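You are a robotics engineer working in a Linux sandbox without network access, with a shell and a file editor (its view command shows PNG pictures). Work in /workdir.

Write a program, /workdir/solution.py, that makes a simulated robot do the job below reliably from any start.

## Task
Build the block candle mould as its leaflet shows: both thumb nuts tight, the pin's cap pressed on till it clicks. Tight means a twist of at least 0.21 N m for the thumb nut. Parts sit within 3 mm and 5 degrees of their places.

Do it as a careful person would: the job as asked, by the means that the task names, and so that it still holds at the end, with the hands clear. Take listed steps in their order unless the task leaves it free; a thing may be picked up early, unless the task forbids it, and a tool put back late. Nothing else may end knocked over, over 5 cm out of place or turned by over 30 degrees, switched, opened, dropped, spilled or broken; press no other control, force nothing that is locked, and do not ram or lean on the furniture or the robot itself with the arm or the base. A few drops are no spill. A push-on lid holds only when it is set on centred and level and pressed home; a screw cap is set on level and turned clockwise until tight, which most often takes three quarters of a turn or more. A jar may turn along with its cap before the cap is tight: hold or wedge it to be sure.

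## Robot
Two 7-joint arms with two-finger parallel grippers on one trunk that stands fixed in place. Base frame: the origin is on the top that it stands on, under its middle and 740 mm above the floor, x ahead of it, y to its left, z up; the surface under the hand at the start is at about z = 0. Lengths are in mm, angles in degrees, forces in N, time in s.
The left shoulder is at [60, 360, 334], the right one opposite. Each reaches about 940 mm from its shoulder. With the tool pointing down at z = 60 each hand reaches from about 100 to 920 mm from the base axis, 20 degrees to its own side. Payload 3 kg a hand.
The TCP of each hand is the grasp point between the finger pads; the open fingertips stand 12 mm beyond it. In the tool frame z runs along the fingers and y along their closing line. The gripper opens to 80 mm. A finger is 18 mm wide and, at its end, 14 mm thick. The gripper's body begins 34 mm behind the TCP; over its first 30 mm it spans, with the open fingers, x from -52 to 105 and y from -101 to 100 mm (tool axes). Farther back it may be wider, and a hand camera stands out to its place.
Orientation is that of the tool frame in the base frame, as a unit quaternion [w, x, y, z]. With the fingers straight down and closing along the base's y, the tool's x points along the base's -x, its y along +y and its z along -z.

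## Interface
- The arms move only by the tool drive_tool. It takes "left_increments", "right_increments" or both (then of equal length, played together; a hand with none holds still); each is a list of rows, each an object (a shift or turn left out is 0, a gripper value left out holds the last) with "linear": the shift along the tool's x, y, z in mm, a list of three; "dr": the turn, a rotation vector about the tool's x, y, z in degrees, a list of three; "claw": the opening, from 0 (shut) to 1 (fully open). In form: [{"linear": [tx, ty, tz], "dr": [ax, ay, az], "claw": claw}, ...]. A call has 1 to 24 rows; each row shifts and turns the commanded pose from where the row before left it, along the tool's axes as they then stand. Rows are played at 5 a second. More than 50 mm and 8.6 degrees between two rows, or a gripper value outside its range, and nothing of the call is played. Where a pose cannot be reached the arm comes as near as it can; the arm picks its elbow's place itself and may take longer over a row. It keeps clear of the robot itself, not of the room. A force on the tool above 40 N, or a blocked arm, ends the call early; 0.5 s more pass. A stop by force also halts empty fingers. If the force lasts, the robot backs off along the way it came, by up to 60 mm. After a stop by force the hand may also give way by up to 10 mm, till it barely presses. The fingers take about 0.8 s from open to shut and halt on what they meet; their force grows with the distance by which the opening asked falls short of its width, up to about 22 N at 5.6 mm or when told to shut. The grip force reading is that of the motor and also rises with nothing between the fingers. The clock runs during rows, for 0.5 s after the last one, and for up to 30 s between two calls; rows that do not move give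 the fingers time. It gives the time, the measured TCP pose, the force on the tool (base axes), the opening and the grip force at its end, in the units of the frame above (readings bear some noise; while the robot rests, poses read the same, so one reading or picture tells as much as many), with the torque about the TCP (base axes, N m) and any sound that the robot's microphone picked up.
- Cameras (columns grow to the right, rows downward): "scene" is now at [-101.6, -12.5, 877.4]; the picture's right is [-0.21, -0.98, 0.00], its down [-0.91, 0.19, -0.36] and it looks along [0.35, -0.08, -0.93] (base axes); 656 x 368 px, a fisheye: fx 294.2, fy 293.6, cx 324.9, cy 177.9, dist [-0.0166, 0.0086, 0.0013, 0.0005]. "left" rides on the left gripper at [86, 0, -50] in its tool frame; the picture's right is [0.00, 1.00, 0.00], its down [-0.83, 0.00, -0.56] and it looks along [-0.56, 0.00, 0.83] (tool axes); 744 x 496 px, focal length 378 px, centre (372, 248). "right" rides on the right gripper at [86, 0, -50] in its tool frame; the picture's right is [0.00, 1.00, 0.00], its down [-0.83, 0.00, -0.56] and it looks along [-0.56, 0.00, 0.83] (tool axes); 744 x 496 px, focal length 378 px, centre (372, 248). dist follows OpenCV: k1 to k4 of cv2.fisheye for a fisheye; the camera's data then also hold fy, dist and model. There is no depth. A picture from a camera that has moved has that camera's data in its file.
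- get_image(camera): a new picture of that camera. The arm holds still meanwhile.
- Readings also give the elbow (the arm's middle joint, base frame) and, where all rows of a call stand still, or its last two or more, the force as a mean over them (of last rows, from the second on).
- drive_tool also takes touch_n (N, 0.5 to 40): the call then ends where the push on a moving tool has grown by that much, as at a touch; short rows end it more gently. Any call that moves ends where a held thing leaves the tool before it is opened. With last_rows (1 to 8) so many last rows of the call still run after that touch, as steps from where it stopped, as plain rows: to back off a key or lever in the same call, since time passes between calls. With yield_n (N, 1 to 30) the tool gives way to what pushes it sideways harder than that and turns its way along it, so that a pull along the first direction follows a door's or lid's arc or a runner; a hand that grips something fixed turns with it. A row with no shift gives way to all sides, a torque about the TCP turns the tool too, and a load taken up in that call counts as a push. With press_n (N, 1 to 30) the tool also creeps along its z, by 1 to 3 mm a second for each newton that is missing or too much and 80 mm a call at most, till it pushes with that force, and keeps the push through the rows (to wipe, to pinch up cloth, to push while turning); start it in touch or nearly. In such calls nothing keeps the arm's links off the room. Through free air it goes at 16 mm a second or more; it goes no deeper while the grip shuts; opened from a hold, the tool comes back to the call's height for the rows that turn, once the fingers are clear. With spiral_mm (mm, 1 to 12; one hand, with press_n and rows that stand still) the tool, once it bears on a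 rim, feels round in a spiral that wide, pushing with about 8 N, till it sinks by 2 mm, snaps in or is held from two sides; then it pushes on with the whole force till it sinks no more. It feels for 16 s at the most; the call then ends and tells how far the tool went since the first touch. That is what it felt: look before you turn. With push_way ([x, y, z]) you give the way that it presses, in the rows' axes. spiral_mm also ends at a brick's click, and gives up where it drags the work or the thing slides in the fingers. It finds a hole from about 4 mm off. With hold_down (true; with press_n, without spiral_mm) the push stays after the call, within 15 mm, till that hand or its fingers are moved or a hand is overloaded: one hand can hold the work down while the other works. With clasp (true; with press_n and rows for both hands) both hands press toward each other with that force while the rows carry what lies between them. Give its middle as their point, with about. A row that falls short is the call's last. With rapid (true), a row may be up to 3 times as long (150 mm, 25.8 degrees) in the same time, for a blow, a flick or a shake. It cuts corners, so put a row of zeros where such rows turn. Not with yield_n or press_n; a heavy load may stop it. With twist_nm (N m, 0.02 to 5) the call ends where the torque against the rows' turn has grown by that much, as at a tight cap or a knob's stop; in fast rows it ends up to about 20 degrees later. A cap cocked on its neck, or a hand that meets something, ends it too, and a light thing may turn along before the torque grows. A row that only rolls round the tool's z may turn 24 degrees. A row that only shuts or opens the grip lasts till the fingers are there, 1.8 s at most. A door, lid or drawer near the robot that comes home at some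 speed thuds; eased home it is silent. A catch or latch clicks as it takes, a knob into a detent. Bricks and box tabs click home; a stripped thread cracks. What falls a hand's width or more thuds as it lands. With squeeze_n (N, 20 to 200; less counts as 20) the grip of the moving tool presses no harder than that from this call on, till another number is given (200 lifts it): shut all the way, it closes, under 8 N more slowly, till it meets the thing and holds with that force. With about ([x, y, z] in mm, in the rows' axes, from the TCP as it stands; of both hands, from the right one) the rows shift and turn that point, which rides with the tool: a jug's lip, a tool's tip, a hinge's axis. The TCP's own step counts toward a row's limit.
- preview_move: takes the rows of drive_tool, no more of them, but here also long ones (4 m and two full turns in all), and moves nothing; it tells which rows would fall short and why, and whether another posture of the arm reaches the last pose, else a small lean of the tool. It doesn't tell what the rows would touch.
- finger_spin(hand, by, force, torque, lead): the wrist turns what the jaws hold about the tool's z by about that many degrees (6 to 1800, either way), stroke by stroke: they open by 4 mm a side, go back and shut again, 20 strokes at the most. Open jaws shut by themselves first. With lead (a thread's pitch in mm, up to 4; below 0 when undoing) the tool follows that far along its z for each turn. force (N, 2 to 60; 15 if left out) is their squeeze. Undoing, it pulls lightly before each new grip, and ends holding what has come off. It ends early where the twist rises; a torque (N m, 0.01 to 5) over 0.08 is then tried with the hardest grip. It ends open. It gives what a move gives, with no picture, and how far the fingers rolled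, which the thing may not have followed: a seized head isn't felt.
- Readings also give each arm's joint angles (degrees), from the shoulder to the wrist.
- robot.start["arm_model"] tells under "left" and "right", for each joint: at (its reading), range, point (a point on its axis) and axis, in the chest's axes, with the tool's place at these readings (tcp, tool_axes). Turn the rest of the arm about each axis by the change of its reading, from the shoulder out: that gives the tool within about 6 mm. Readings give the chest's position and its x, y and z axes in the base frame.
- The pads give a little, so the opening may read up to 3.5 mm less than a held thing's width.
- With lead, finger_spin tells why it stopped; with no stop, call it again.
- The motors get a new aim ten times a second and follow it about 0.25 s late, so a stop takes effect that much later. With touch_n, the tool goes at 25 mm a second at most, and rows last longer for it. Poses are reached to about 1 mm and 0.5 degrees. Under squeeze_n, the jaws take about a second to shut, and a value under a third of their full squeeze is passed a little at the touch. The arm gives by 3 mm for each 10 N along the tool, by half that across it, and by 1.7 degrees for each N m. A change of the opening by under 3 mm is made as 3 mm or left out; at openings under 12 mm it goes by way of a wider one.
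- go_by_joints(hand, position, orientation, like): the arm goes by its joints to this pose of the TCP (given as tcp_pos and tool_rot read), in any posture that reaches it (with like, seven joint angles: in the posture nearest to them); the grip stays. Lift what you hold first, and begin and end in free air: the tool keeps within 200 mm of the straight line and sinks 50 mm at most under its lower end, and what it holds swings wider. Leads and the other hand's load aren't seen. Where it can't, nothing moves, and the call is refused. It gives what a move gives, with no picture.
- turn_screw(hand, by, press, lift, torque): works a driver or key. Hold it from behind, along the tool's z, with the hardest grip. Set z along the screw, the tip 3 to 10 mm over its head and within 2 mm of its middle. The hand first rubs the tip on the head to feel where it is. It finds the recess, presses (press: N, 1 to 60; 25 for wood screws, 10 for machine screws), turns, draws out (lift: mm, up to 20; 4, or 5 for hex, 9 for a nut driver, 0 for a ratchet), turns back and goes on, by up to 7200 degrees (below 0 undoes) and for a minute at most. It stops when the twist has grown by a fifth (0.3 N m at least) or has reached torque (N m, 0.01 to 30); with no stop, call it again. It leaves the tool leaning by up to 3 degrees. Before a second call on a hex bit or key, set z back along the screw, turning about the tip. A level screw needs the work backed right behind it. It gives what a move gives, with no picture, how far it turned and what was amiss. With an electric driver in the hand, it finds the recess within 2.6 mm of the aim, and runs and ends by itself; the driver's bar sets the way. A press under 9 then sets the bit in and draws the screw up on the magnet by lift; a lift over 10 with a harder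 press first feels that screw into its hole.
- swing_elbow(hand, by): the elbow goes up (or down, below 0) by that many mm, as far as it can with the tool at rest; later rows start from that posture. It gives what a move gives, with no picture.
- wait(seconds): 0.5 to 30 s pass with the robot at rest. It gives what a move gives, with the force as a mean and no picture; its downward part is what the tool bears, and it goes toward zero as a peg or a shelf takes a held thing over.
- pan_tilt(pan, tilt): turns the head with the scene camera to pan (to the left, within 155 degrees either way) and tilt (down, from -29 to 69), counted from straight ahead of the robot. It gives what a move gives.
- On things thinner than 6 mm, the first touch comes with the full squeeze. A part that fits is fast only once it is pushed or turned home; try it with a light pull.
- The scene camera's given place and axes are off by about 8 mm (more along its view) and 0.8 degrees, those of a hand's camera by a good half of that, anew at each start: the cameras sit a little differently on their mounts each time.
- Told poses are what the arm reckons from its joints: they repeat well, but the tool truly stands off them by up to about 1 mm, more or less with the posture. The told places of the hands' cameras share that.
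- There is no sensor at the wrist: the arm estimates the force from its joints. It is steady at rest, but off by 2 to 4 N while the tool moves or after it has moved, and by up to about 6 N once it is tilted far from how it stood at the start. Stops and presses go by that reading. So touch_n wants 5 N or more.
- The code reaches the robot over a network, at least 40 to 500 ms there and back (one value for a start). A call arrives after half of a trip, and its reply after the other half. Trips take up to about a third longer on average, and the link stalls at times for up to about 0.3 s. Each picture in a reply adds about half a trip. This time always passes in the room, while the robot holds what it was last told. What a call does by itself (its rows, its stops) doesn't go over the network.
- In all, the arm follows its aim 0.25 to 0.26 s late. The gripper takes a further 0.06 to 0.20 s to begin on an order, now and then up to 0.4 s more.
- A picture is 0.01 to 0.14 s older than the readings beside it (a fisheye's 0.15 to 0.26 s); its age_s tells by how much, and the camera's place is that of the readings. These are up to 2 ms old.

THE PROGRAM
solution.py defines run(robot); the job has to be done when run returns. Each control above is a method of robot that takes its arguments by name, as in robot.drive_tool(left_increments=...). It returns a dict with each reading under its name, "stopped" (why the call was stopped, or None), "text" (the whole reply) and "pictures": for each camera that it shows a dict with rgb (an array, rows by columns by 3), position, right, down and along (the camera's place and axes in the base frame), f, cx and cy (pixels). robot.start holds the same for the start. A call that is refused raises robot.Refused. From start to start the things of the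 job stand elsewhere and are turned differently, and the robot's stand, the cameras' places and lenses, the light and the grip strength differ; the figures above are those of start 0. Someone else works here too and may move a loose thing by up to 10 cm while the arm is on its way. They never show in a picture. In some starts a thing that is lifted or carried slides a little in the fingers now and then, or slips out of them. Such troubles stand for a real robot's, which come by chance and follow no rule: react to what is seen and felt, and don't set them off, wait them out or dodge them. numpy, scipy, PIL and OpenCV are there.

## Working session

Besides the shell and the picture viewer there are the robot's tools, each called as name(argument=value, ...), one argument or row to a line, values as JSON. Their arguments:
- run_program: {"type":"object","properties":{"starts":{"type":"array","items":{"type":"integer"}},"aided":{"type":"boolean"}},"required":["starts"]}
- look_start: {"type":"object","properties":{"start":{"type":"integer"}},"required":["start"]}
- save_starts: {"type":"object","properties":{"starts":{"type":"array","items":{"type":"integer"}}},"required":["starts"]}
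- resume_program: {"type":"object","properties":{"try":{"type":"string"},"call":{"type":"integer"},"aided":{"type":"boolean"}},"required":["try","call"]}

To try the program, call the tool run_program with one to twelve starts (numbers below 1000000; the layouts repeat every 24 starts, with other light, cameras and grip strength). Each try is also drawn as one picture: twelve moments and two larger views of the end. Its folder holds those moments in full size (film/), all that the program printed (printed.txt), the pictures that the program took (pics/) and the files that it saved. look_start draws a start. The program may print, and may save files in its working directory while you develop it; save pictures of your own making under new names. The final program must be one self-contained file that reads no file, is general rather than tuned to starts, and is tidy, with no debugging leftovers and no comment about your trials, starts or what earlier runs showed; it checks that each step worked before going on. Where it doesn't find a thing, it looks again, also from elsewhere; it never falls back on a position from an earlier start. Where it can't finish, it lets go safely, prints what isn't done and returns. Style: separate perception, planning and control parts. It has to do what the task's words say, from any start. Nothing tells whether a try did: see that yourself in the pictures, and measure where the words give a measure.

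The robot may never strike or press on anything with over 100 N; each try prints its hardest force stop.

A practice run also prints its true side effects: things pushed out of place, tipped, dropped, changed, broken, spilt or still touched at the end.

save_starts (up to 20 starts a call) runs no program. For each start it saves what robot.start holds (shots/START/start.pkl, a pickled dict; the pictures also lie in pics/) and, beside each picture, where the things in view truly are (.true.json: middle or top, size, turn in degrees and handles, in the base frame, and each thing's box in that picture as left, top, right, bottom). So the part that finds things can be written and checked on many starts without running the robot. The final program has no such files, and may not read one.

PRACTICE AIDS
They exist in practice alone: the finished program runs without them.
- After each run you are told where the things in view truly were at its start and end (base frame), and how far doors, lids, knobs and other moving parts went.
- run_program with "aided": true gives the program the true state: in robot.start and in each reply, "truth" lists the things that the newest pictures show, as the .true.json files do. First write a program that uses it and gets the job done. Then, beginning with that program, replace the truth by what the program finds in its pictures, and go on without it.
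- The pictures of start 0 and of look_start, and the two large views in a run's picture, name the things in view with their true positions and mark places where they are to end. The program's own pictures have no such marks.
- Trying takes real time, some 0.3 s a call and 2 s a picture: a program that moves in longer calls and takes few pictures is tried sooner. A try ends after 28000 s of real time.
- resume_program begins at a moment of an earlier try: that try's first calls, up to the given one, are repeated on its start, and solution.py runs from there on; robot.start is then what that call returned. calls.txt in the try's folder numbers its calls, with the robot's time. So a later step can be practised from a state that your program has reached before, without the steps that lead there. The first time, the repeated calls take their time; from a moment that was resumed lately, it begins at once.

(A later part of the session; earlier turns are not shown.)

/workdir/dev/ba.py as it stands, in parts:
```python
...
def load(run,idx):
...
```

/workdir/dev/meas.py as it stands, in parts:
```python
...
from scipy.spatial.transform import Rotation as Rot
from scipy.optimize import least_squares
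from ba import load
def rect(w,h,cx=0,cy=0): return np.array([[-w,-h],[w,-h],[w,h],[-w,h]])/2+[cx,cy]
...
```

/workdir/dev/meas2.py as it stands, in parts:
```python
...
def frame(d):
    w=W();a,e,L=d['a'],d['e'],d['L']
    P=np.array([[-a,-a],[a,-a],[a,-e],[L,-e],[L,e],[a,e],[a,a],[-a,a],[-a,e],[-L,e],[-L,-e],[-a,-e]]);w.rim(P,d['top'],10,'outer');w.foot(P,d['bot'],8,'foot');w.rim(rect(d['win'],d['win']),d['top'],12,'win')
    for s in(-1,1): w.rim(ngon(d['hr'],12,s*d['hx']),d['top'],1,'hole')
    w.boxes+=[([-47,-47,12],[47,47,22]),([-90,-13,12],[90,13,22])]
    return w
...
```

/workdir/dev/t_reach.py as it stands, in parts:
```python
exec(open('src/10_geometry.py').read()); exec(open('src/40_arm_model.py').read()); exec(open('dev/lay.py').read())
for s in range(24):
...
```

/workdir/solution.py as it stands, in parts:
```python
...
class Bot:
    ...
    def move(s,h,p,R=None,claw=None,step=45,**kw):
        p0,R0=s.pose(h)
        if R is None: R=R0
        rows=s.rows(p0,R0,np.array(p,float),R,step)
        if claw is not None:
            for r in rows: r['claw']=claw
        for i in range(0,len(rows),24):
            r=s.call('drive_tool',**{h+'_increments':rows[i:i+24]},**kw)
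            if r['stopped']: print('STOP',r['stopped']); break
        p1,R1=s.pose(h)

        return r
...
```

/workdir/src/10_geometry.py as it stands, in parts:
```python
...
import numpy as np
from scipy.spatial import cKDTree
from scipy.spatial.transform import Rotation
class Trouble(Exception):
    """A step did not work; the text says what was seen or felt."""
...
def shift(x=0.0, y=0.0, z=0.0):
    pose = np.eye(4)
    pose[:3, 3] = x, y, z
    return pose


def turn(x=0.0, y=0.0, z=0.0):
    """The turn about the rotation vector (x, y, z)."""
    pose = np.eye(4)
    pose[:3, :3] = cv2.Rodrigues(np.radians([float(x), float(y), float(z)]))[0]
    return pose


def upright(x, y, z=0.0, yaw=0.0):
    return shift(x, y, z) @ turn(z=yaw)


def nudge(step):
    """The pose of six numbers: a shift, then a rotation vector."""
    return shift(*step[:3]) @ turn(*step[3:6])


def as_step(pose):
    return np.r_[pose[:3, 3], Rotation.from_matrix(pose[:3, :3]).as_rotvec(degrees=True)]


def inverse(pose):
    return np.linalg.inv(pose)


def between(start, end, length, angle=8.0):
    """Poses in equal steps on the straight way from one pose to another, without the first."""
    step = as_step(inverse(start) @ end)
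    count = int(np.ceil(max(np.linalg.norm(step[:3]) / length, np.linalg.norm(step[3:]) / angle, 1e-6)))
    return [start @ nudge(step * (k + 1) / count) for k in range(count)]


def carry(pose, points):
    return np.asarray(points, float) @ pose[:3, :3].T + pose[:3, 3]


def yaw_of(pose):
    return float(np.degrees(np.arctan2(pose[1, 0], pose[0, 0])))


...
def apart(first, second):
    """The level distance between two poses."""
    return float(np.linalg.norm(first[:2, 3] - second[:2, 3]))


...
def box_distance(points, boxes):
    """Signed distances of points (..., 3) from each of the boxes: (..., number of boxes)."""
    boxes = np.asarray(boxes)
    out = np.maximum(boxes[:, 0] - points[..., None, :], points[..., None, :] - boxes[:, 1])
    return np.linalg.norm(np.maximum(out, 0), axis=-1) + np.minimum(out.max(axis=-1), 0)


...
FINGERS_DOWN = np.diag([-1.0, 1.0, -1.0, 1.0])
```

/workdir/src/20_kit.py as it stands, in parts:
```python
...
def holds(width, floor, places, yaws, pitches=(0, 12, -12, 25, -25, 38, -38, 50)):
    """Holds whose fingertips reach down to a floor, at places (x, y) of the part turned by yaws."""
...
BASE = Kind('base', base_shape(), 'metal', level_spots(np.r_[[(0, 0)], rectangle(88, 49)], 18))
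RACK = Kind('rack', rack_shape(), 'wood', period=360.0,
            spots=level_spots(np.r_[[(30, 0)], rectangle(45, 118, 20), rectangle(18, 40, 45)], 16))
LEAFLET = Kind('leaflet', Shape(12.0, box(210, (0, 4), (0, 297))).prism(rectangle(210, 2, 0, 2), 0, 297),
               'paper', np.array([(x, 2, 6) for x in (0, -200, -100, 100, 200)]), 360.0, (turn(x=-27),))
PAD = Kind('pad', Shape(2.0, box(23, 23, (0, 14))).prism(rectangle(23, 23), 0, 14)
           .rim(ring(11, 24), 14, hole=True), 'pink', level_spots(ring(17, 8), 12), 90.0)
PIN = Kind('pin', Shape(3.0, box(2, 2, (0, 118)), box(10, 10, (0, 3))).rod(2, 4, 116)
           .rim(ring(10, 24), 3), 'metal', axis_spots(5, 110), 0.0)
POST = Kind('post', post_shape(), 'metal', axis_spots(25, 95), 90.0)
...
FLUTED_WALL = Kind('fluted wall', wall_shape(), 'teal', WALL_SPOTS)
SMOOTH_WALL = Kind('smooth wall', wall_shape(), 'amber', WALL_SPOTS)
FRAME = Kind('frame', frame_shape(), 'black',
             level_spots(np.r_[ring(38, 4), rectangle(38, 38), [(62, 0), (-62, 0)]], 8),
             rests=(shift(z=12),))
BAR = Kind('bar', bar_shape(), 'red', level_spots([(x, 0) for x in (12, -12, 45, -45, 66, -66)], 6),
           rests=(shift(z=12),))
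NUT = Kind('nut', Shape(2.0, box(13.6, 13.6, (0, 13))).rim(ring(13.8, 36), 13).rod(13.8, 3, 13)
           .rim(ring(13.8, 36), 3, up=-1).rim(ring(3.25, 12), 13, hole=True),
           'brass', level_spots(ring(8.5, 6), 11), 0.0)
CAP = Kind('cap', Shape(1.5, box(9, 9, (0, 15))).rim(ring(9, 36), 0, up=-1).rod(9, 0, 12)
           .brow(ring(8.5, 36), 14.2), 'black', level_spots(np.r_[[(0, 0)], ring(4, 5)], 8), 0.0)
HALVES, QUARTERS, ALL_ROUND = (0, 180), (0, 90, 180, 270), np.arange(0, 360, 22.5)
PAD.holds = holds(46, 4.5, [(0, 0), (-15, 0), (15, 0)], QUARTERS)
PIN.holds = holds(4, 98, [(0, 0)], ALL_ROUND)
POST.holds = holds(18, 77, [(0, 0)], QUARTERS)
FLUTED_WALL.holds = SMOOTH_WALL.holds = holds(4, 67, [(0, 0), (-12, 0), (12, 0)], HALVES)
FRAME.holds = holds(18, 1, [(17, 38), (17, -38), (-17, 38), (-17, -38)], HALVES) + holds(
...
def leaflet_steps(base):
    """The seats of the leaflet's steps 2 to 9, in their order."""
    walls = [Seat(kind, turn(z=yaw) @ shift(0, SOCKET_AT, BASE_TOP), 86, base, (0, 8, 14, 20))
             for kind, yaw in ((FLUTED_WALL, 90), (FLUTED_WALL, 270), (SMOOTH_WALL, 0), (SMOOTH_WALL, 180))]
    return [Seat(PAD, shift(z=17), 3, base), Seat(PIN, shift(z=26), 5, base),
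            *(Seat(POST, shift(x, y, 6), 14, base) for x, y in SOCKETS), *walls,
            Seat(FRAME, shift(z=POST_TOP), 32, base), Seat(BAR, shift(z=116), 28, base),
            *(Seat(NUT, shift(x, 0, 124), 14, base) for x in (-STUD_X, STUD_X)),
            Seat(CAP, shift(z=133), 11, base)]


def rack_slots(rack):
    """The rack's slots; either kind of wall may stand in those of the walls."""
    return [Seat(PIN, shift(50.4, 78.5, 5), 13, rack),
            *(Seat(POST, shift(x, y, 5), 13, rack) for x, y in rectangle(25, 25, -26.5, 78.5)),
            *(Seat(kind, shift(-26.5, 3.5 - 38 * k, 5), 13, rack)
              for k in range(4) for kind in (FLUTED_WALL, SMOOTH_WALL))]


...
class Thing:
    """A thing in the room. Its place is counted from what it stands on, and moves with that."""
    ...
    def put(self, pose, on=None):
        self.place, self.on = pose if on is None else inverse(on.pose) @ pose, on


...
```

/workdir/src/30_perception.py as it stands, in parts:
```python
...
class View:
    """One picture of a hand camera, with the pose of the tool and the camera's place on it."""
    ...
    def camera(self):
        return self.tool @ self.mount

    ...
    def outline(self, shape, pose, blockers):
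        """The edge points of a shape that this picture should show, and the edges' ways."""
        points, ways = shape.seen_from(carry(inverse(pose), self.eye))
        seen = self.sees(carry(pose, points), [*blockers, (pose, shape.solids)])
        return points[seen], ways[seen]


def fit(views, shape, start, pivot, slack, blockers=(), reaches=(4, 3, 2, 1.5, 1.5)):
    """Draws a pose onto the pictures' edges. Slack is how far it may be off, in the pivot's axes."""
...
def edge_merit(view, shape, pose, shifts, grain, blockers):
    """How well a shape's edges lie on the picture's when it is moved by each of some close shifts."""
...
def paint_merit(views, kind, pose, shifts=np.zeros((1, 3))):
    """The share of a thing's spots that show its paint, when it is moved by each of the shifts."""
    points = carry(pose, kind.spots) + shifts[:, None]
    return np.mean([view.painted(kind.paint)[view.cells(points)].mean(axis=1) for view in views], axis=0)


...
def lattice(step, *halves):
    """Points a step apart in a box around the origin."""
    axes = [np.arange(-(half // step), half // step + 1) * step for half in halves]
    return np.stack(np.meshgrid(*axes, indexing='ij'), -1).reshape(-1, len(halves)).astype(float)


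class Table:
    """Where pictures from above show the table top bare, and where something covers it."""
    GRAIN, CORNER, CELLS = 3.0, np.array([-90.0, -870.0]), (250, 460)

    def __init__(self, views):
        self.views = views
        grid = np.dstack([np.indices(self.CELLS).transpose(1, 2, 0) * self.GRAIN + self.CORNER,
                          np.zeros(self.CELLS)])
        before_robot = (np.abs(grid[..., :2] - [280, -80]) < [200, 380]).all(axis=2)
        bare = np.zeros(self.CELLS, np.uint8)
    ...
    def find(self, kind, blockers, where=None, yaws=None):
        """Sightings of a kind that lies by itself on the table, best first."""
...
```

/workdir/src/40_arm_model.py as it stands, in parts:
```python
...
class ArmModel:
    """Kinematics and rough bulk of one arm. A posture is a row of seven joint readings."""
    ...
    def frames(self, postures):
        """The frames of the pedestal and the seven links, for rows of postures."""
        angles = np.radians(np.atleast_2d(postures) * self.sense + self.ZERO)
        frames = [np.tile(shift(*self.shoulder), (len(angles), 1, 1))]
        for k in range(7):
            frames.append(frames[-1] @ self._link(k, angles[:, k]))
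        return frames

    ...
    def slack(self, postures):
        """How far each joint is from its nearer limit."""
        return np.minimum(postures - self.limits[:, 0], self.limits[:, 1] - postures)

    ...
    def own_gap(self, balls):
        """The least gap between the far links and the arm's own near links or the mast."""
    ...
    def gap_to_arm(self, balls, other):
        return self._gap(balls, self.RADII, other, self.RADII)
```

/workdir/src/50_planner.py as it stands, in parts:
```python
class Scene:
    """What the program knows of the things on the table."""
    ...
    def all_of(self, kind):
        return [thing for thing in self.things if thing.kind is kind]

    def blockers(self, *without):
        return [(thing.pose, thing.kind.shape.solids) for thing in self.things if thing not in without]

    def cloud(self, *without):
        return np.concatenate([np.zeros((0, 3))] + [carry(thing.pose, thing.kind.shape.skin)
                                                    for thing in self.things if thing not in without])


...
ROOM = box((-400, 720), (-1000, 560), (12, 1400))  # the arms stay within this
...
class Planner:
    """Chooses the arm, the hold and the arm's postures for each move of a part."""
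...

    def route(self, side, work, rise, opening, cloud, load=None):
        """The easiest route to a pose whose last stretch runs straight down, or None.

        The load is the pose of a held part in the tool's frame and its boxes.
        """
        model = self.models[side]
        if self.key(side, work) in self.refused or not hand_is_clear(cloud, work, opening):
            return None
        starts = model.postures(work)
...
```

```bash
cd /workdir; cat dev/p_over.py dev/t_find.py; python3 - <<'E'
import pickle,numpy as np
for s in range(24):
    st=pickle.load(open(f'/workdir/shots/{s}/start.pkl','rb'))
    print(s,st['left_tcp_pos'],st['left_tool_rot'],st['right_tcp_pos'],st['right_tool_rot'],st['chest position'])
print(st.keys())
E
tail -5 runs/011_start23/calls.txt | cut -c1-300; cat runs/011_start23/printed.txt
```

```text
def run(robot):
    b=Bot(robot); T=[]
    for h in('left','right'):
        p,R=b.pose(h); b.move(h,[p[0]-60,p[1],400],R)
    def look(h,cam,yaw,pitch,name):
        R=down(yaw,pitch); p=np.array(cam,float)-R@CAM_P
        try: b.call('go_by_joints',hand=h,position=list(map(float,p)),orientation=R_quat(R),like=[0,-20,0,120,0,60,0])
        except robot.Refused as e: print('REF',name,e); return
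        r=b.call('get_image',camera=h); T.extend(r['truth'])
        pickle.dump((r,b.last),open(f'{name}.pkl','wb'))
    look('left',[300,380,600],0,20,'park')
    look('right',[350,-480,600],0,34,'o1')
    look('right',[350,-100,600],0,34,'o2')
    base=[t for t in T if t['name']=='mould base'][0]['centre']
    look('right',[340,base[1]+60,350],0,-20,'leaf')
    look('right',[250,-600,600],-45,20,'parkr')
    look('left',[330,0,550],0,34,'o3')
    look('left',[450,250,650],0,-70,'x'); look('right',[450,-400,650],0,-70,'x')
    robot.pan_tilt(pan=140,tilt=-20)
exec(open('/workdir/dev/env.py').read())
LL=pickle.load(open('dev/layouts.pkl','rb'))
N={'mould leaflet':LEAFLET,'mould base':BASE,'rack':RACK,'top frame':FRAME,'centring bar':BAR,'mould pad':PAD,'thumb nut':NUT,'pin cap':CAP}
ims=[]
for s in map(int,sys.argv[2:]):
    v=mkview(pickle.load(open(rundir(s)+f'/{sys.argv[1]}.pkl','rb'))[0]); T=Table([v]); L=LL[s]
    P=np.array(L['corner post']); R=upright(*P[:,:2].mean(0),0,P[0,3])@shift(26.5,-78.5); L['rack']=[(R[0,3],R[1,3],0,P[0,3])]
    row=f'{s:2d}'; items=[]; bl=[]; tt=[]
    for n,k in N.items():
        t=time.time(); where=T.covered
        if k is LEAFLET: where=where[where[:,0]>420]
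        F=T.find(k,bl,where,(-102,-78) if k is LEAFLET else None); tt.append(time.time()-t)
        tr=[upright(*e[:2],0,e[3])@shift(y=-96*(k is LEAFLET)) for e in L[n]+(L.get('puzzle leaflet',[]) if k is LEAFLET else [])]
        d=[min(apart(f.pose,x) for x in tr) for f in F]
        good=[max([f.support for f in F if apart(f.pose,x)<20],default=0) for x in tr]; bad=max([f.support for f,e in zip(F,d) if e>=20],default=0)
        row+=f' {k.name[:4]} '+','.join(f'{g*100:.0f}' for g in good)+f'/{bad*100:.0f}'+('!' if bad>=min(good) else ' ')
        got=[]
        for f in F:
            if len(got)<(2 if k in(NUT,LEAFLET) else 1) and all(apart(f.pose,g)>(300 if k is LEAFLET else 20) for g in got): got.append(f.pose); items.append((k.shape,f.pose)); bl.append((f.pose,k.shape.solids))
    print(row,np.round(tt,1))
    ims.append(draw(v,items,.85))
grid(ims[:6],3)
0 [576.0, 173.3, 250.1] [0.0, 0.0, 1.0, 0.0] [590.7, -361.9, 346.6] [0.0, 0.0, 1.0, 0.0] [-0.0, 0.0, 333.9]
1 [484.1, -31.5, 346.4] [0.0, -0.001, 1.0, 0.0] [399.5, -504.0, 325.2] [0.0, -0.001, 1.0, 0.0] [0.1, 0.1, 334.2]
2 [578.9, 163.9, 337.5] [0.0, -0.001, 1.0, 0.001] [457.3, -323.5, 350.1] [0.0, -0.001, 1.0, 0.0] [0.1, -0.0, 333.8]
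3 [635.2, 218.8, 248.0] [0.0, 0.0, 1.0, 0.0] [524.2, -249.4, 308.9] [0.0, 0.0, 1.0, 0.0] [0.1, 0.1, 334.0]
4 [534.3, -76.7, 268.9] [0.0, -0.001, 1.0, 0.0] [345.4, -486.2, 326.3] [0.0, 0.0, 1.0, 0.001] [-0.1, 0.1, 334.0]
5 [553.9, -34.2, 344.1] [-0.001, -0.001, 1.0, 0.0] [363.7, -457.0, 353.2] [0.0, -0.001, 1.0, 0.0] [-0.1, 0.0, 334.0]
6 [638.6, 199.7, 323.0] [0.0, -0.001, 1.0, 0.0] [499.5, -297.0, 349.7] [0.0, 0.0, 1.0, 0.0] [0.1, -0.0, 333.9]
7 [681.5, 131.1, 319.9] [0.001, -0.001, 1.0, -0.001] [561.5, -371.5, 329.9] [0.0, 0.0, 1.0, 0.0] [0.1, -0.1, 334.1]
8 [620.0, 78.5, 308.1] [0.0, 0.0, 1.0, 0.0] [590.7, -337.1, 319.4] [-0.001, -0.001, 1.0, 0.0] [0.1, 0.1, 334.0]
9 [526.6, 42.6, 354.1] [-0.002, 0.003, 1.0, 0.001] [444.2, -316.1, 317.3] [0.0, -0.001, 1.0, 0.0] [0.0, 0.1, 333.9]
10 [555.3, -68.5, 303.2] [0.0, 0.0, 1.0, 0.0] [328.5, -398.1, 352.7] [0.0, 0.0, 1.0, 0.0] [-0.1, -0.1, 333.9]
11 [662.3, 115.8, 254.1] [0.0, -0.001, 1.0, 0.0] [471.1, -302.2, 287.9] [0.0, 0.0, 1.0, 0.0] [-0.1, 0.1, 333.8]
12 [556.2, -65.8, 311.1] [0.0, -0.001, 1.0, 0.0] [404.0, -419.3, 278.5] [0.0, 0.0, 1.0, 0.0] [0.0, -0.1, 334.0]
13 [513.9, 232.1, 301.8] [0.0, 0.0, 1.0, 0.0] [560.6, -349.0, 279.4] [0.0, 0.0, 1.0, 0.0] [0.1, 0.1, 333.9]
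14 [645.2, 178.9, 244.6] [0.0, 0.0, 1.0, 0.0] [594.8, -332.8, 315.1] [0.0, 0.0, 1.0, 0.0] [-0.2, -0.1, 333.9]
15 [620.0, -50.3, 279.5] [0.001, 0.0, 1.0, 0.0] [360.6, -499.0, 273.2] [-0.001, 0.0, 1.0, 0.002] [0.1, -0.0, 333.9]
16 [614.8, 89.8, 257.1] [0.0, 0.0, 1.0, 0.0] [476.5, -473.5, 279.2] [0.0, 0.0, 1.0, 0.0] [-0.1, -0.2, 333.9]
17 [596.6, 151.7, 327.4] [0.0, 0.0, 1.0, 0.0] [519.5, -342.8, 329.4] [0.0, -0.001, 1.0, 0.0] [0.1, -0.0, 334.0]
18 [526.8, 189.0, 266.1] [0.0, 0.0, 1.0, 0.0] [574.3, -267.8, 302.4] [0.0, 0.0, 1.0, 0.0] [-0.1, 0.2, 333.8]
19 [547.4, 116.9, 247.8] [0.0, 0.0, 1.0, 0.0] [544.2, -429.9, 256.4] [-0.002, -0.002, 1.0, 0.0] [0.1, -0.1, 333.9]
20 [625.2, -26.6, 269.6] [0.0, 0.0, 1.0, 0.0] [374.3, -514.5, 257.2] [0.0, -0.001, 1.0, -0.001] [-0.0, -0.1, 334.0]
21 [602.5, -73.5, 282.7] [0.0, -0.001, 1.0, 0.0] [373.8, -573.7, 274.2] [0.001, -0.001, 1.0, -0.001] [0.0, 0.0, 334.0]
22 [609.1, 329.6, 326.0] [0.001, -0.001, 1.0, 0.0] [518.6, -206.4, 249.1] [0.0, -0.001, 1.0, 0.0] [-0.1, 0.0, 334.0]
23 [478.8, 326.3, 304.2] [0.001, 0.0, 1.0, 0.001] [538.9, -151.4, 270.7] [0.0, 0.0, 1.0, 0.0] [0.1, -0.0, 334.1]
dict_keys(['stopped', 'text', 'clock', 'left_tcp_pos', 'left_tool_rot', 'left_wrist_force', 'left_ft_torque', 'left_gripper_width', 'left_finger_force', 'left_joint angles', 'left_elbow', 'right_tcp_pos', 'right_tool_rot', 'right_wrist_force', 'right_ft_torque', 'right_gripper_width', 'right_finger_force', 'right_joint angles', 'right_elbow', 'chest position', 'chest axes', 'head pan, tilt', 'pictures', 'arm_model'])
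15 23.5 s go_by_joints
16 23.6 s get_image
17 27.2 s go_by_joints
18 27.3 s get_image
19 29.8 s pan_tilt
```

```bash
cd /workdir; export OMP_NUM_THREADS=1
python3 - <<'E'
import re
p='src/20_kit.py'; s=open(p).read()
s=s.replace("PAD.holds = holds(46, 4.5, [(0, 0), (-15, 0), (15, 0)], QUARTERS)",
"PAD.holds = holds(46, 4.5, [(0, 0), (-15, 0), (15, 0)], QUARTERS, (0, 15, -15, 30, -30, -38, 50))")
s=s.replace("holds(4, 67, [(0, 0), (-12, 0), (12, 0)], HALVES)","holds(4, 70, [(0, 0), (-14.5, 0), (14.5, 0)], HALVES)")
s=s.replace("(0, 8, 14, 20))","(0, 6, 13, 20))")
open(p,'w').write(s)
p='src/30_perception.py'; s=open(p).read()
s=s.replace('''class Table:
''','''def track(views, shape, pose, slack, blockers, pivot=None):
    """Finds a shape about where it should be: tries shifts within the slack, then fits the best."""
    pivot = pose if pivot is None else pivot
    scale = np.linalg.norm(views[-1].eye - pose[:3, 3]) / views[-1].focal
    grain = max(2 * scale, max(slack[:3]) / 3)
    shifts = lattice(grain, *(2 * np.array(slack[:3]))) @ pivot[:3, :3].T
    merit = np.mean([edge_merit(view, shape, pose, shifts, grain, blockers) for view in views], axis=0)
    starts = [pose, shift(*shifts[np.argmax(merit - 0.003 * np.linalg.norm(shifts, axis=1))]) @ pose]
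    return max((fit(views, shape, start, pivot, slack, blockers, (6, 4, 3, 2, 1.5, 1.5)) for start in starts),
               key=lambda seen: seen.support)


def true_mount(views, shape, poses):
    """The camera's place on the tool that lets a shape's poses in several pictures agree best."""
    marks = [view.outline(shape, pose, ())[0][::5] for view, pose in zip(views, poses)]
    seen = [view.pixels(carry(pose, points)) for view, pose, points in zip(views, poses, marks)]

    def misses(steps):
        mount, pose, rows = views[0].mount @ nudge(steps[:6]), poses[0] @ nudge(steps[6:]), []
        for view, points, pixels in zip(views, marks, seen):
            local = carry(inverse(view.tool @ mount) @ pose, points)
            rows.append((local[:, :2] / local[:, 2:] * view.focal + view.centre - pixels).ravel())
        return np.concatenate([*rows, steps[:6] / [5, 5, 5, 0.5, 0.5, 0.5]])

    steps = least_squares(misses, np.zeros(12), loss='soft_l1', f_scale=0.5).x
    return views[0].mount @ nudge(steps[:6]), float(np.sqrt(np.mean(misses(steps) ** 2)))


class Table:
''')
open(p,'w').write(s)
p='src/10_geometry.py'; s=open(p).read()
s=s.replace("from scipy.spatial import cKDTree","from scipy.optimize import least_squares\nfrom scipy.spatial import cKDTree")
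open(p,'w').write(s)
p='src/50_planner.py'; s=open(p).read()
s=s.replace('''    def route(self, side''','''    def sweep_is_clear(self, side, start, end, cloud, load):
        """Whether the arm and its load stay in free air while the joints turn evenly."""
        model, other = self.models[side], next(name for name in self.models if name != side)
        postures = np.linspace(start, end, int(np.abs(end - start).max() / 4) + 2)
        balls, tools = model.balls(postures), model.frames(postures)[-1]
        far = model.LINK_OF >= 3
        gaps = [model.own_gap(balls) - 14, model.gap_to_arm(balls, self.models[other].balls(self.parked[other])) - 14,
                (-box_distance(balls[:, far], [ROOM])[..., 0] - model.RADII[far]).min(axis=1),
                tools[:, 2, 3] - min(tools[0, 2, 3], tools[-1, 2, 3]) + 50]
        if len(cloud):
            tree = cKDTree(cloud[::3])
            gaps.append((tree.query(balls[:, far], distance_upper_bound=120)[0] - model.RADII[far]).min(axis=1))
            if load is not None:
                gaps.append(np.array([tree.query(carry(tool, load), distance_upper_bound=60)[0].min() for tool in tools]))
        return all(gap.min() >= min(12, gap[0], gap[-1]) - 1 for gap in gaps)

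    def way(self, side, start, end, cloud, load=None):
        """Postures that lead from one posture in free air to another. The load is a held part's points."""
        if self.sweep_is_clear(side, start, end, cloud, load):
            return [end]
        ends = self.models[side].frames(np.array([start, end]))[-1]
        hubs = [shift(z=lift) @ pose for pose in ends for lift in (80, 180)]
        hubs += [upright(430, y, z, yaw) @ FINGERS_DOWN for y in (-500, -250, 0, 250)
                 for z in (400, 520) for yaw in (-90, 0, 90)]
        vias = [stance[0] for stance in (self.stance(side, hub, cloud) for hub in hubs) if stance]
        vias.sort(key=lambda via: np.linalg.norm(via - start) + np.linalg.norm(via - end))
        firsts = [via for via in vias if self.sweep_is_clear(side, start, via, cloud, load)]
        lasts = [via for via in vias if self.sweep_is_clear(side, via, end, cloud, load)]
        for first, last in sorted(itertools.product(firsts, lasts), key=lambda pair: pair[0] is not pair[1]):
            if self.sweep_is_clear(side, first, last, cloud, load):
                return [first, end] if first is last else [first, last, end]
        raise Trouble('there is no free way for the arm')

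    def route(self, side''')
open(p,'w').write(s)
E
cat > src/60_control.py <<'E'


# ================================================================================================
# Control
# ================================================================================================

class Link:
    """The connection to the robot. It keeps the latest readings."""

    def __init__(self, robot):
        self.robot, self.readings = robot, robot.start

    def call(self, name, **arguments):
        try:
            reply = getattr(self.robot, name)(**arguments)
        except self.robot.Refused as refusal:
            raise Trouble(f'{name} was refused: {refusal}') from None
        if 'clock' in reply:
            self.readings = reply
        return reply


def camera_pose(picture):
    pose = shift(*picture['position'])
    pose[:3, :3] = Rotation.from_matrix(np.c_[picture['right'], picture['down'], picture['along']]).as_matrix()
    return pose


class Arm:
    """One arm with its gripper and its camera."""

    def __init__(self, link, side, model, told_mount):
        self.link, self.side, self.model = link, side, model
        self.told_mount, self.mount, self.calibrated = told_mount, told_mount, False

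    def reading(self, name):
        return np.array(self.link.readings[f'{self.side}_{name}'], float)

    @property
    def tool(self):
        return tool_pose(self.link.readings, self.side)

    @property
    def opening(self):
        return float(self.reading('gripper_width'))

    def look(self):
        picture = self.link.call('get_image', camera=self.side)['pictures'][self.side]
        return View(picture, camera_pose(picture) @ inverse(self.told_mount), self.mount, self.opening)

    def play(self, rows, **options):
        return self.link.call('drive_tool', **{f'{self.side}_increments': rows}, **options)

    def drive(self, poses, **options):
        """Moves the tool through poses, one to a row. Gives why it was stopped, or None."""
        steps = [as_step(inverse(start) @ end) for start, end in zip([self.tool, *poses], poses)]
        rows = [{'linear': step[:3].tolist(), 'dr': step[3:].tolist()} for step in steps]
        for first in range(0, len(rows), 24):
            stopped = self.play(rows[first:first + 24], **options)['stopped']
            if stopped:
                return stopped
        return None

    def glide(self, *corners, pace=10.0, **options):
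        """Moves the tool in straight lines through free air and lets it come to rest."""
        poses = [pose for start, end in zip([self.tool, *corners], corners) for pose in between(start, end, pace, 5)]
        stopped = self.drive([*poses, poses[-1]], **options)
        miss = as_step(inverse(self.tool) @ corners[-1])
        if stopped or np.linalg.norm(miss[:3]) > 4 or np.linalg.norm(miss[3:]) > 2:
            raise Trouble(f'the {self.side} hand ended {np.linalg.norm(miss[:3]):.0f} mm short ({stopped})')

    def settle(self, pose, points=((0, 0, 0),), within=0.2):
        """Creeps onto a pose till some points of the tool's frame are where they should be."""
        for _ in range(8):
            if np.linalg.norm(carry(self.tool, points) - carry(pose, points), axis=1).max() <= within:
                break
            self.drive([pose])

    def swing(self, posture):
        pose = self.model.frames(posture)[-1][0]
        quaternion = np.roll(Rotation.from_matrix(pose[:3, :3]).as_quat(), 1)
        reply = self.link.call('go_by_joints', hand=self.side, position=pose[:3, 3].tolist(),
                               orientation=quaternion.tolist(), like=posture.tolist())
        if reply['stopped']:
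            raise Trouble(f'the {self.side} arm was stopped ({reply["stopped"]})')

    def grip(self, opening):
        self.play([{'claw': float(np.clip(opening / 80, 0, 1))}, {}])


def tool_pose(readings, side):
    pose = shift(*readings[f'{side}_tcp_pos'])
    pose[:3, :3] = Rotation.from_quat(np.roll(readings[f'{side}_tool_rot'], -1)).as_matrix()
    return pose


class Pilot:
    """Takes the arms through free air. One works while the other is parked."""

    def __init__(self, arms, planner):
        self.arms, self.planner, self.working = arms, planner, None

    def begin(self):
        for arm in self.arms.values():
            arm.glide(shift(-60, 0, max(400 - arm.tool[2, 3], 0)) @ arm.tool, pace=30)
        self.arms['left'].swing(self.planner.parked['left'])
        self.working = self.arms['right']

    def travel(self, arm, posture, held=None):
        """Held is a part in the hand and its pose in the tool's frame."""
        if self.working is not arm:
            self.travel(self.working, self.planner.parked[self.working.side])
            self.working = arm
        thing, load = (held[0], carry(held[1], held[0].kind.shape.skin[::5])) if held else (None, None)
        start = arm.reading('joint angles')
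        for end in self.planner.way(arm.side, start, posture, self.planner.scene.cloud(thing), load):
            for stage in np.linspace(start, end, int(np.abs(end - start)[:6].max() / 70) + 2)[1:]:
                arm.swing(stage)
            start = end
E
cat > src/70_lookout.py <<'E'


OVERVIEWS = ((350, -430), (350, -60))
LOOSE = ((BASE, 1), (RACK, 1), (FRAME, 1), (BAR, 1), (PAD, 1), (NUT, 2), (CAP, 1))
STANDING = (1.5, 1.5, 0.7, 0.15, 0.15, 1.5)  # how far a thing that was found before may seem to be off


class Lookout:
    """Takes pictures and keeps the scene up to date."""

    def __init__(self, scene, planner, pilot):
        self.scene, self.planner, self.pilot = scene, planner, pilot

    def look_at(self, arm, target, distance, yaw, pitch):
        """A picture of a point from so far away, or None where the arm can't go there."""
        pose = shift(*target) @ turn(z=yaw) @ FINGERS_DOWN @ turn(y=pitch)
        pose = pose @ shift(*-carry(arm.told_mount, [0, 0, distance]))
        stance = self.planner.stance(arm.side, pose, self.scene.cloud())
        if stance is None or stance[1] > 4:
            return None
        self.pilot.travel(arm, stance[0])
        arm.play([{}])
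        return arm.look()

    def calibrate(self, arm, thing):
        """Finds where the arm's camera truly sits, from pictures of a large thing from many sides."""
        facing = np.degrees(np.arctan2(*(thing.pose[:2, 3] - arm.model.shoulder[:2])[::-1]))
        views, poses = [], []
        for yaw, pitch in ((0, 34), (0, 8), (70, 12), (70, 34), (140, 30), (-70, 34), (-70, 12), (-120, 30), (0, 55)):
            view = self.look_at(arm, carry(thing.pose, [0, 0, 20]), 400, facing + yaw, pitch)
            if view:
                seen = track([view], thing.kind.shape, thing.pose, (7, 7, 5, 1, 1, 2), ())
                if seen.support > 0.6:
                    views.append(view)
                    poses.append(seen.pose)
        if len(views) < 4:
            raise Trouble(f'the {arm.side} camera has too few clear pictures of the {thing.kind.name}')
        arm.mount, miss = true_mount(views, thing.kind.shape, poses)
        arm.calibrated = True
        for view in views:
            view.mount = arm.mount
        thing.put(track(views, thing.kind.shape, thing.pose, (7, 7, 5, 1, 1, 2), ()).pose)
        print('calibrated', len(views), round(miss, 2), as_step(inverse(arm.told_mount) @ arm.mount).round(2), as_step(thing.pose).round(2))

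    def survey(self):
        arm = self.pilot.arms['right']
        views = [self.look_at(arm, (x, y, 0), 600, 0, 34) for x, y in OVERVIEWS]
        seen = max((seen for view in views for seen in Table([view]).find(BASE, ())), key=lambda seen: seen.support)
        base = Thing(BASE, seen.pose)
        self.scene.things = [base]
        self.calibrate(arm, base)
        for view in views:
            view.mount = arm.mount
        table = self.scene.table = Table(views)
        for kind, count in LOOSE[1:]:
            for seen in table.find(kind, self.scene.blockers()):
                if len(self.scene.all_of(kind)) < count and all(apart(seen.pose, other.pose) > 20 for other in self.scene.all_of(kind)):
                    self.scene.things.append(Thing(kind, seen.pose))
                    print(kind.name, as_step(seen.pose).round(1), round(seen.support, 2))
            if kind is RACK:
                rack = self.scene.all_of(RACK)[0]
                for slot in rack_slots(rack):
                    rivals = [other for other in rack_slots(rack) if np.allclose(other.place, slot.place)]
                    if slot.kind is max(rivals, key=lambda other: paint_merit(views, other.kind, other.pose)[0]).kind:
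                        self.scene.things.append(Thing(slot.kind, slot.place, rack))
        back = table.covered[table.covered[:, 0] > 430]
        back = back[table.room(back - [18, 0, 0]) > 0]
        for seen in table.find(LEAFLET, self.scene.blockers(), back, (-102, -78)):
            if len(self.scene.all_of(LEAFLET)) < 2 and all(apart(seen.pose, other.pose) > 400 for other in self.scene.all_of(LEAFLET)):
                self.scene.things.append(Thing(LEAFLET, seen.pose))
                print('leaflet', seen.pose[:3, 3].round(), round(yaw_of(seen.pose)), round(seen.support, 2))
E
cat > src/80_job.py <<'E'


class Builder:
    def __init__(self, robot, start):
        self.link, self.scene = Link(robot), Scene()
        self.arms = {}
        for side in ('left', 'right'):
            model = ArmModel(start['arm_model'][side], np.array(start['chest position']))
            told_mount = inverse(tool_pose(start, side)) @ camera_pose(start['pictures'][side])
            self.arms[side] = Arm(self.link, side, model, told_mount)
        self.planner = Planner(self.scene, {side: arm.model for side, arm in self.arms.items()})
        self.pilot = Pilot(self.arms, self.planner)
        self.lookout = Lookout(self.scene, self.planner, self.pilot)

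    def build(self):
        self.pilot.begin()
        self.lookout.survey()


def run(robot):
    Builder(robot, robot.start).build()
E
cat > dev/harness.py <<'E'


# ---- dev harness ----
import pickle, base64, time, traceback, builtins, zlib
np.set_printoptions(linewidth=200, suppress=True, precision=2)
_LOG = open('log.txt', 'w'); _EV = []; _N = [RESUME_CALL]
KINDS = {k.name: k for k in (BASE, RACK, LEAFLET, PAD, PIN, POST, FLUTED_WALL, SMOOTH_WALL, FRAME, BAR, NUT, CAP)}
def log(*a):
    builtins.print(*a, file=_LOG, flush=True)
def print(*a):
    log('##', *a); builtins.print(*a)
_call = Link.call
def _logged(self, name, **kw):
    try:
        r = _call(self, name, **kw)
    except Trouble as t:
        log('REFUSED', name, kw, t); raise
    _N[0] += 1
    side = kw.get('hand') or kw.get('camera') or ('left' if 'left_increments' in kw else 'right')
    if 'clock' in r:
        rows = kw.get(side + '_increments', [])
        opts = {k: v for k, v in kw.items() if 'increments' not in k and k not in ('position', 'orientation', 'like', 'hand')}
        T = tool_pose(r, side); tilt = as_step(T @ FINGERS_DOWN)
        log(_N[0], f"{r['clock']:.0f}s", name[:5], side[0], len(rows), opts or '', 'p', np.array(r[side + '_tcp_pos']), 'z', T[:2, 2].round(3), 'F', np.array(r[side + '_wrist_force']), 'M', np.array(r[side + '_ft_torque']),
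            'w', r[side + '_gripper_width'], r['stopped'] or '', ' | '.join(l for l in r['text'].split('\n') if not l.startswith(('left_', 'right_', 'clock', 'chest', 'head', 'truth')))[:400])
    elif name == 'get_image':
        log(_N[0], 'image', side)
    else:
        log(_N[0], name, r['text'][:200])
    _TRUTH.extend((_N[0], t) for t in r.get('truth', []))
    return r
_TRUTH = []
Link.call = _logged
_look = Arm.look
def _numbered(self):
    v = _look(self); v.number = _N[0]; v.side = self.side; return v
Arm.look = _numbered
_track = track
def track(views, shape, pose, slack, blockers, pivot=None):
    seen = _track(views, shape, pose, slack, blockers, pivot)
    name = next((k.name for k in KINDS.values() if k.shape is shape), '?')
    log('   track', len(_EV), name, [v.number for v in views], 'd', as_step(inverse(pose) @ seen.pose), 'z', round(seen.pose[2, 3], 1), 'sup', round(seen.support, 2), seen.points)
    _EV.append(dict(name=name, views=[(v.number, v.side, v.tool, v.mount, v.opening) for v in views], prior=pose, slack=slack, pivot=pivot, pose=seen.pose, support=seen.support, blockers=list(blockers)))
    return seen
def checkpoint(b, tag):
    things = b.scene.things
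    st = dict(things=[(t.kind.name, t.place, None if t.on is None else things.index(t.on)) for t in things],
              arms={s: (a.mount, a.calibrated) for s, a in b.arms.items()}, working=b.pilot.working.side, start=b._start, call=_N[0],
              room=b.scene.table._room.astype(np.uint8))
    pickle.dump(st, open(f'cp_{tag}.pkl', 'wb')); log('=== checkpoint', tag, 'call', _N[0])
def run(robot):
    st = pickle.loads(zlib.decompress(base64.b64decode(RESUME))) if RESUME else None
    start = st['start'] if st else {k: v for k, v in robot.start.items()}
    b = Builder(robot, start)
    b._start = {k: v for k, v in start.items() if k != 'pictures'}
    b._start['pictures'] = {c: {k: v for k, v in p.items() if k != 'rgb'} for c, p in start['pictures'].items()}
    t0 = time.process_time()
    try:
        if st:
            if 'clock' not in robot.start: b.link.call('wait', seconds=0.5)
            b.scene.things = [Thing(KINDS[n], p) for n, p, _ in st['things']]
            for t, (_, _, on) in zip(b.scene.things, st['things']): t.on = None if on is None else b.scene.things[on]
            for s, (m, c) in st['arms'].items(): b.arms[s].mount, b.arms[s].calibrated = m, c
            b.pilot.working = b.arms[st['working']]
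            b.scene.table = Table.__new__(Table); b.scene.table._room = st['room'].astype(float)
        dev_main(b, st)
    except Exception:
        print(traceback.format_exc()[-900:])
    finally:
        pickle.dump(dict(ev=_EV, truth=_TRUTH), open('events.pkl', 'wb')); log('cpu', time.process_time() - t0)
E
cat > dev/mk.py <<'E'
"""mk.py main_file [run_dir checkpoint_tag] : builds a dev solution.py"""
import sys,glob,pickle,base64,zlib
src=''.join(open(f).read() for f in sorted(glob.glob('/workdir/src/*.py')))
res,call='',0
if len(sys.argv)>2:
    raw=open(f'{sys.argv[2]}/cp_{sys.argv[3]}.pkl','rb').read(); res=base64.b64encode(zlib.compress(raw)).decode(); call=pickle.loads(raw)['call']; print('resume',sys.argv[2].split('/')[-1],'call',call)
open('/workdir/solution.py','w').write(src+f'\n\nRESUME={res!r}\nRESUME_CALL={call}\n'+open('/workdir/dev/harness.py').read()+open(sys.argv[1]).read())
E
cat > dev/m_survey.py <<'E'
def dev_main(b, st):
    b.build(); checkpoint(b, 'survey')
E
python3 dev/mk.py dev/m_survey.py; python3 -c "import ast;ast.parse(open('solution.py').read())"
```

```text
(no output)
```

run_program(
  starts=[8,2],
  aided=true,
)

```text
start 8: the program ran to its end; ended at 84 s after 46 calls; force stops 0; side effects: none; picture: runs/012_start8/film.png
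truly, at the start (base frame, mm): mould base middle [279.0, -117.0, 69.0], turned -89.0 degrees; mould pad middle [111.0, -125.0, 7.0], turned 29.0 degrees; wick pin middle [288.0, 40.0, 64.0], turned 79.0 degrees; corner post middle [331.0, 136.0, 55.0], turned -101.0 degrees; corner post middle [322.0, 87.0, 55.0], turned -101.0 degrees; corner post middle [282.0, 145.0, 55.0], turned -101.0 degrees; corner post middle [273.0, 96.0, 55.0], turned -101.0 degrees; fluted mould wall middle [228.0, 130.0, 48.0], turned -101.0 degrees; fluted mould wall middle [191.0, 137.0, 48.0], turned -101.0 degrees; smooth mould wall middle [153.0, 144.0, 48.0], turned -101.0 degrees; smooth mould wall middle [116.0, 151.0, 48.0], turned -101.0 degrees; top frame middle [369.0, -346.0, 17.0], turned -97.0 degrees; centring bar middle [281.0, -335.0, 16.0], turned -97.0 degrees; thumb nut middle [397.0, -75.0, 7.0], turned -115.0 degrees; thumb nut middle [158.0, -198.0, 7.0], turned 145.0 degrees; light switch rocker middle [735.0, -250.0, 453.0], turned to 7.0 degrees (shut -7.0, open 7.0)
truly, at the end (base frame, mm): mould base middle [279.0, -117.0, 69.0], turned -89.0 degrees; mould pad middle [111.0, -125.0, 7.0], turned 29.0 degrees; wick pin middle [288.0, 40.0, 64.0], turned 79.0 degrees; corner post middle [331.0, 136.0, 55.0], turned -101.0 degrees; corner post middle [322.0, 87.0, 55.0], turned -101.0 degrees; corner post middle [282.0, 145.0, 55.0], turned -101.0 degrees; corner post middle [273.0, 96.0, 55.0], turned -101.0 degrees; fluted mould wall middle [228.0, 130.0, 48.0], turned -101.0 degrees; fluted mould wall middle [191.0, 137.0, 48.0], turned -101.0 degrees; smooth mould wall middle [153.0, 144.0, 48.0], turned -101.0 degrees; smooth mould wall middle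 [116.0, 151.0, 48.0], turned -101.0 degrees; top frame middle [369.0, -346.0, 17.0], turned -97.0 degrees; centring bar middle [281.0, -335.0, 16.0], turned -97.0 degrees; thumb nut middle [397.0, -75.0, 7.0], turned -115.0 degrees; thumb nut middle [158.0, -198.0, 7.0], turned 145.0 degrees; pin cap middle [415.0, -166.0, 8.0], turned -178.0 degrees
truly, parts that move: light switch rocker turns from -7 (shut) to 7 (open) degrees: 7 at the start, 7 to 7 on the way, 7 at the end
calibrated 9 0.29 [-2.1   5.3   1.29 -0.12 -0.32 -0.13] [ 278.93 -117.78    1.77    0.02    0.16   91.39]
rack [ 219.9  104.     1.1   -0.2    0.1 -100.7] 0.87
frame [ 368.7 -345.8   12.1    0.1   -0.1   83.1] 0.85
bar [ 281.5 -335.3   12.3    0.1   -0.1   83.1] 0.93
pad [ 111.1 -124.7    0.7   -0.     0.1   28.5] 0.93
nut [ 157.9 -198.4    0.6    0.    -0.     0. ] 0.83
nut [397.6 -74.8   0.2   0.    0.    0. ] 0.77
cap [ 414.8 -166.3   -0.2   -0.    -0.     0. ] 0.82
leaflet [464. -70.   0.] -86 0.81
leaflet [458. 492.   0.] -90 0.42

start 2: the program ran to its end; ended at 51 s after 37 calls; force stops 0; side effects: none; picture: runs/012_start2/film.png
truly, at the start (base frame, mm): mould base middle [385.0, -112.0, 69.0], turned 91.0 degrees; mould pad middle [167.0, -217.0, 7.0], turned -82.0 degrees; corner post middle [456.0, 151.0, 55.0], turned -86.0 degrees; corner post middle [460.0, 101.0, 55.0], turned -86.0 degrees; corner post middle [406.0, 147.0, 55.0], turned -86.0 degrees; corner post middle [410.0, 97.0, 55.0], turned -86.0 degrees; fluted mould wall middle [359.0, 118.0, 48.0], turned -86.0 degrees; fluted mould wall middle [321.0, 115.0, 48.0], turned -86.0 degrees; smooth mould wall middle [283.0, 112.0, 48.0], turned -86.0 degrees; smooth mould wall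 middle [245.0, 110.0, 48.0], turned -86.0 degrees; top frame middle [393.0, -332.0, 17.0], turned -80.0 degrees; centring bar middle [306.0, -347.0, 16.0], turned -80.0 degrees; thumb nut middle [156.0, -146.0, 7.0], turned -146.0 degrees; thumb nut middle [284.0, -118.0, 7.0], turned -96.0 degrees; mould leaflet middle [628.0, -55.0, 133.0], turned -92.0 degrees; light switch rocker middle [785.0, -250.0, 453.0], turned to 7.0 degrees (shut -7.0, open 7.0)
truly, at the end (base frame, mm): mould base middle [385.0, -112.0, 69.0], turned 91.0 degrees; mould pad middle [167.0, -217.0, 7.0], turned -82.0 degrees; wick pin middle [439.0, 48.0, 64.0], turned 94.0 degrees; corner post middle [456.0, 151.0, 55.0], turned -86.0 degrees; corner post middle [460.0, 101.0, 55.0], turned -86.0 degrees; corner post middle [406.0, 147.0, 55.0], turned -86.0 degrees; corner post middle [410.0, 97.0, 55.0], turned -86.0 degrees; fluted mould wall middle [359.0, 118.0, 48.0], turned -86.0 degrees; fluted mould wall middle [321.0, 115.0, 48.0], turned -86.0 degrees; smooth mould wall middle [283.0, 112.0, 48.0], turned -86.0 degrees; smooth mould wall middle [245.0, 110.0, 48.0], turned -86.0 degrees; top frame middle [393.0, -332.0, 17.0], turned -80.0 degrees; centring bar middle [306.0, -347.0, 16.0], turned -80.0 degrees; thumb nut middle [156.0, -146.0, 7.0], turned -146.0 degrees; thumb nut middle [284.0, -118.0, 7.0], turned -96.0 degrees; pin cap middle [231.0, -212.0, 8.0], turned -80.0 degrees
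truly, parts that move: light switch rocker turns from -7 (shut) to 7 (open) degrees: 7 at the start, 7 to 7 on the way, 7 at the end
calibrated 9 0.16 [-0.59 -1.22 -4.8  -0.22  0.22 -0.16] [ 384.79 -112.31    1.66   -0.07    0.05   91.09]
rack [358.7  91.5   0.2   0.1   0.1 -85.7] 0.76
frame [ 391.9 -332.7   12.6    0.    -0.    99.7] 0.86
bar [ 304.9 -347.4   12.6    0.     0.    99.9] 0.64
pad [ 165.7 -217.2    0.1    0.     0.1    7.5] 0.77
nut [ 283.9 -117.8    0.4   -0.    -0.     0. ] 0.91
nut [ 155.9 -145.1    0.5    0.    -0.     0. ] 0.9
cap [ 231.  -211.5    0.1    0.    -0.     0. ] 0.9
leaflet [536. -53.   0.] -94 0.62
leaflet [518. 354.  -0.] -87 0.31
```

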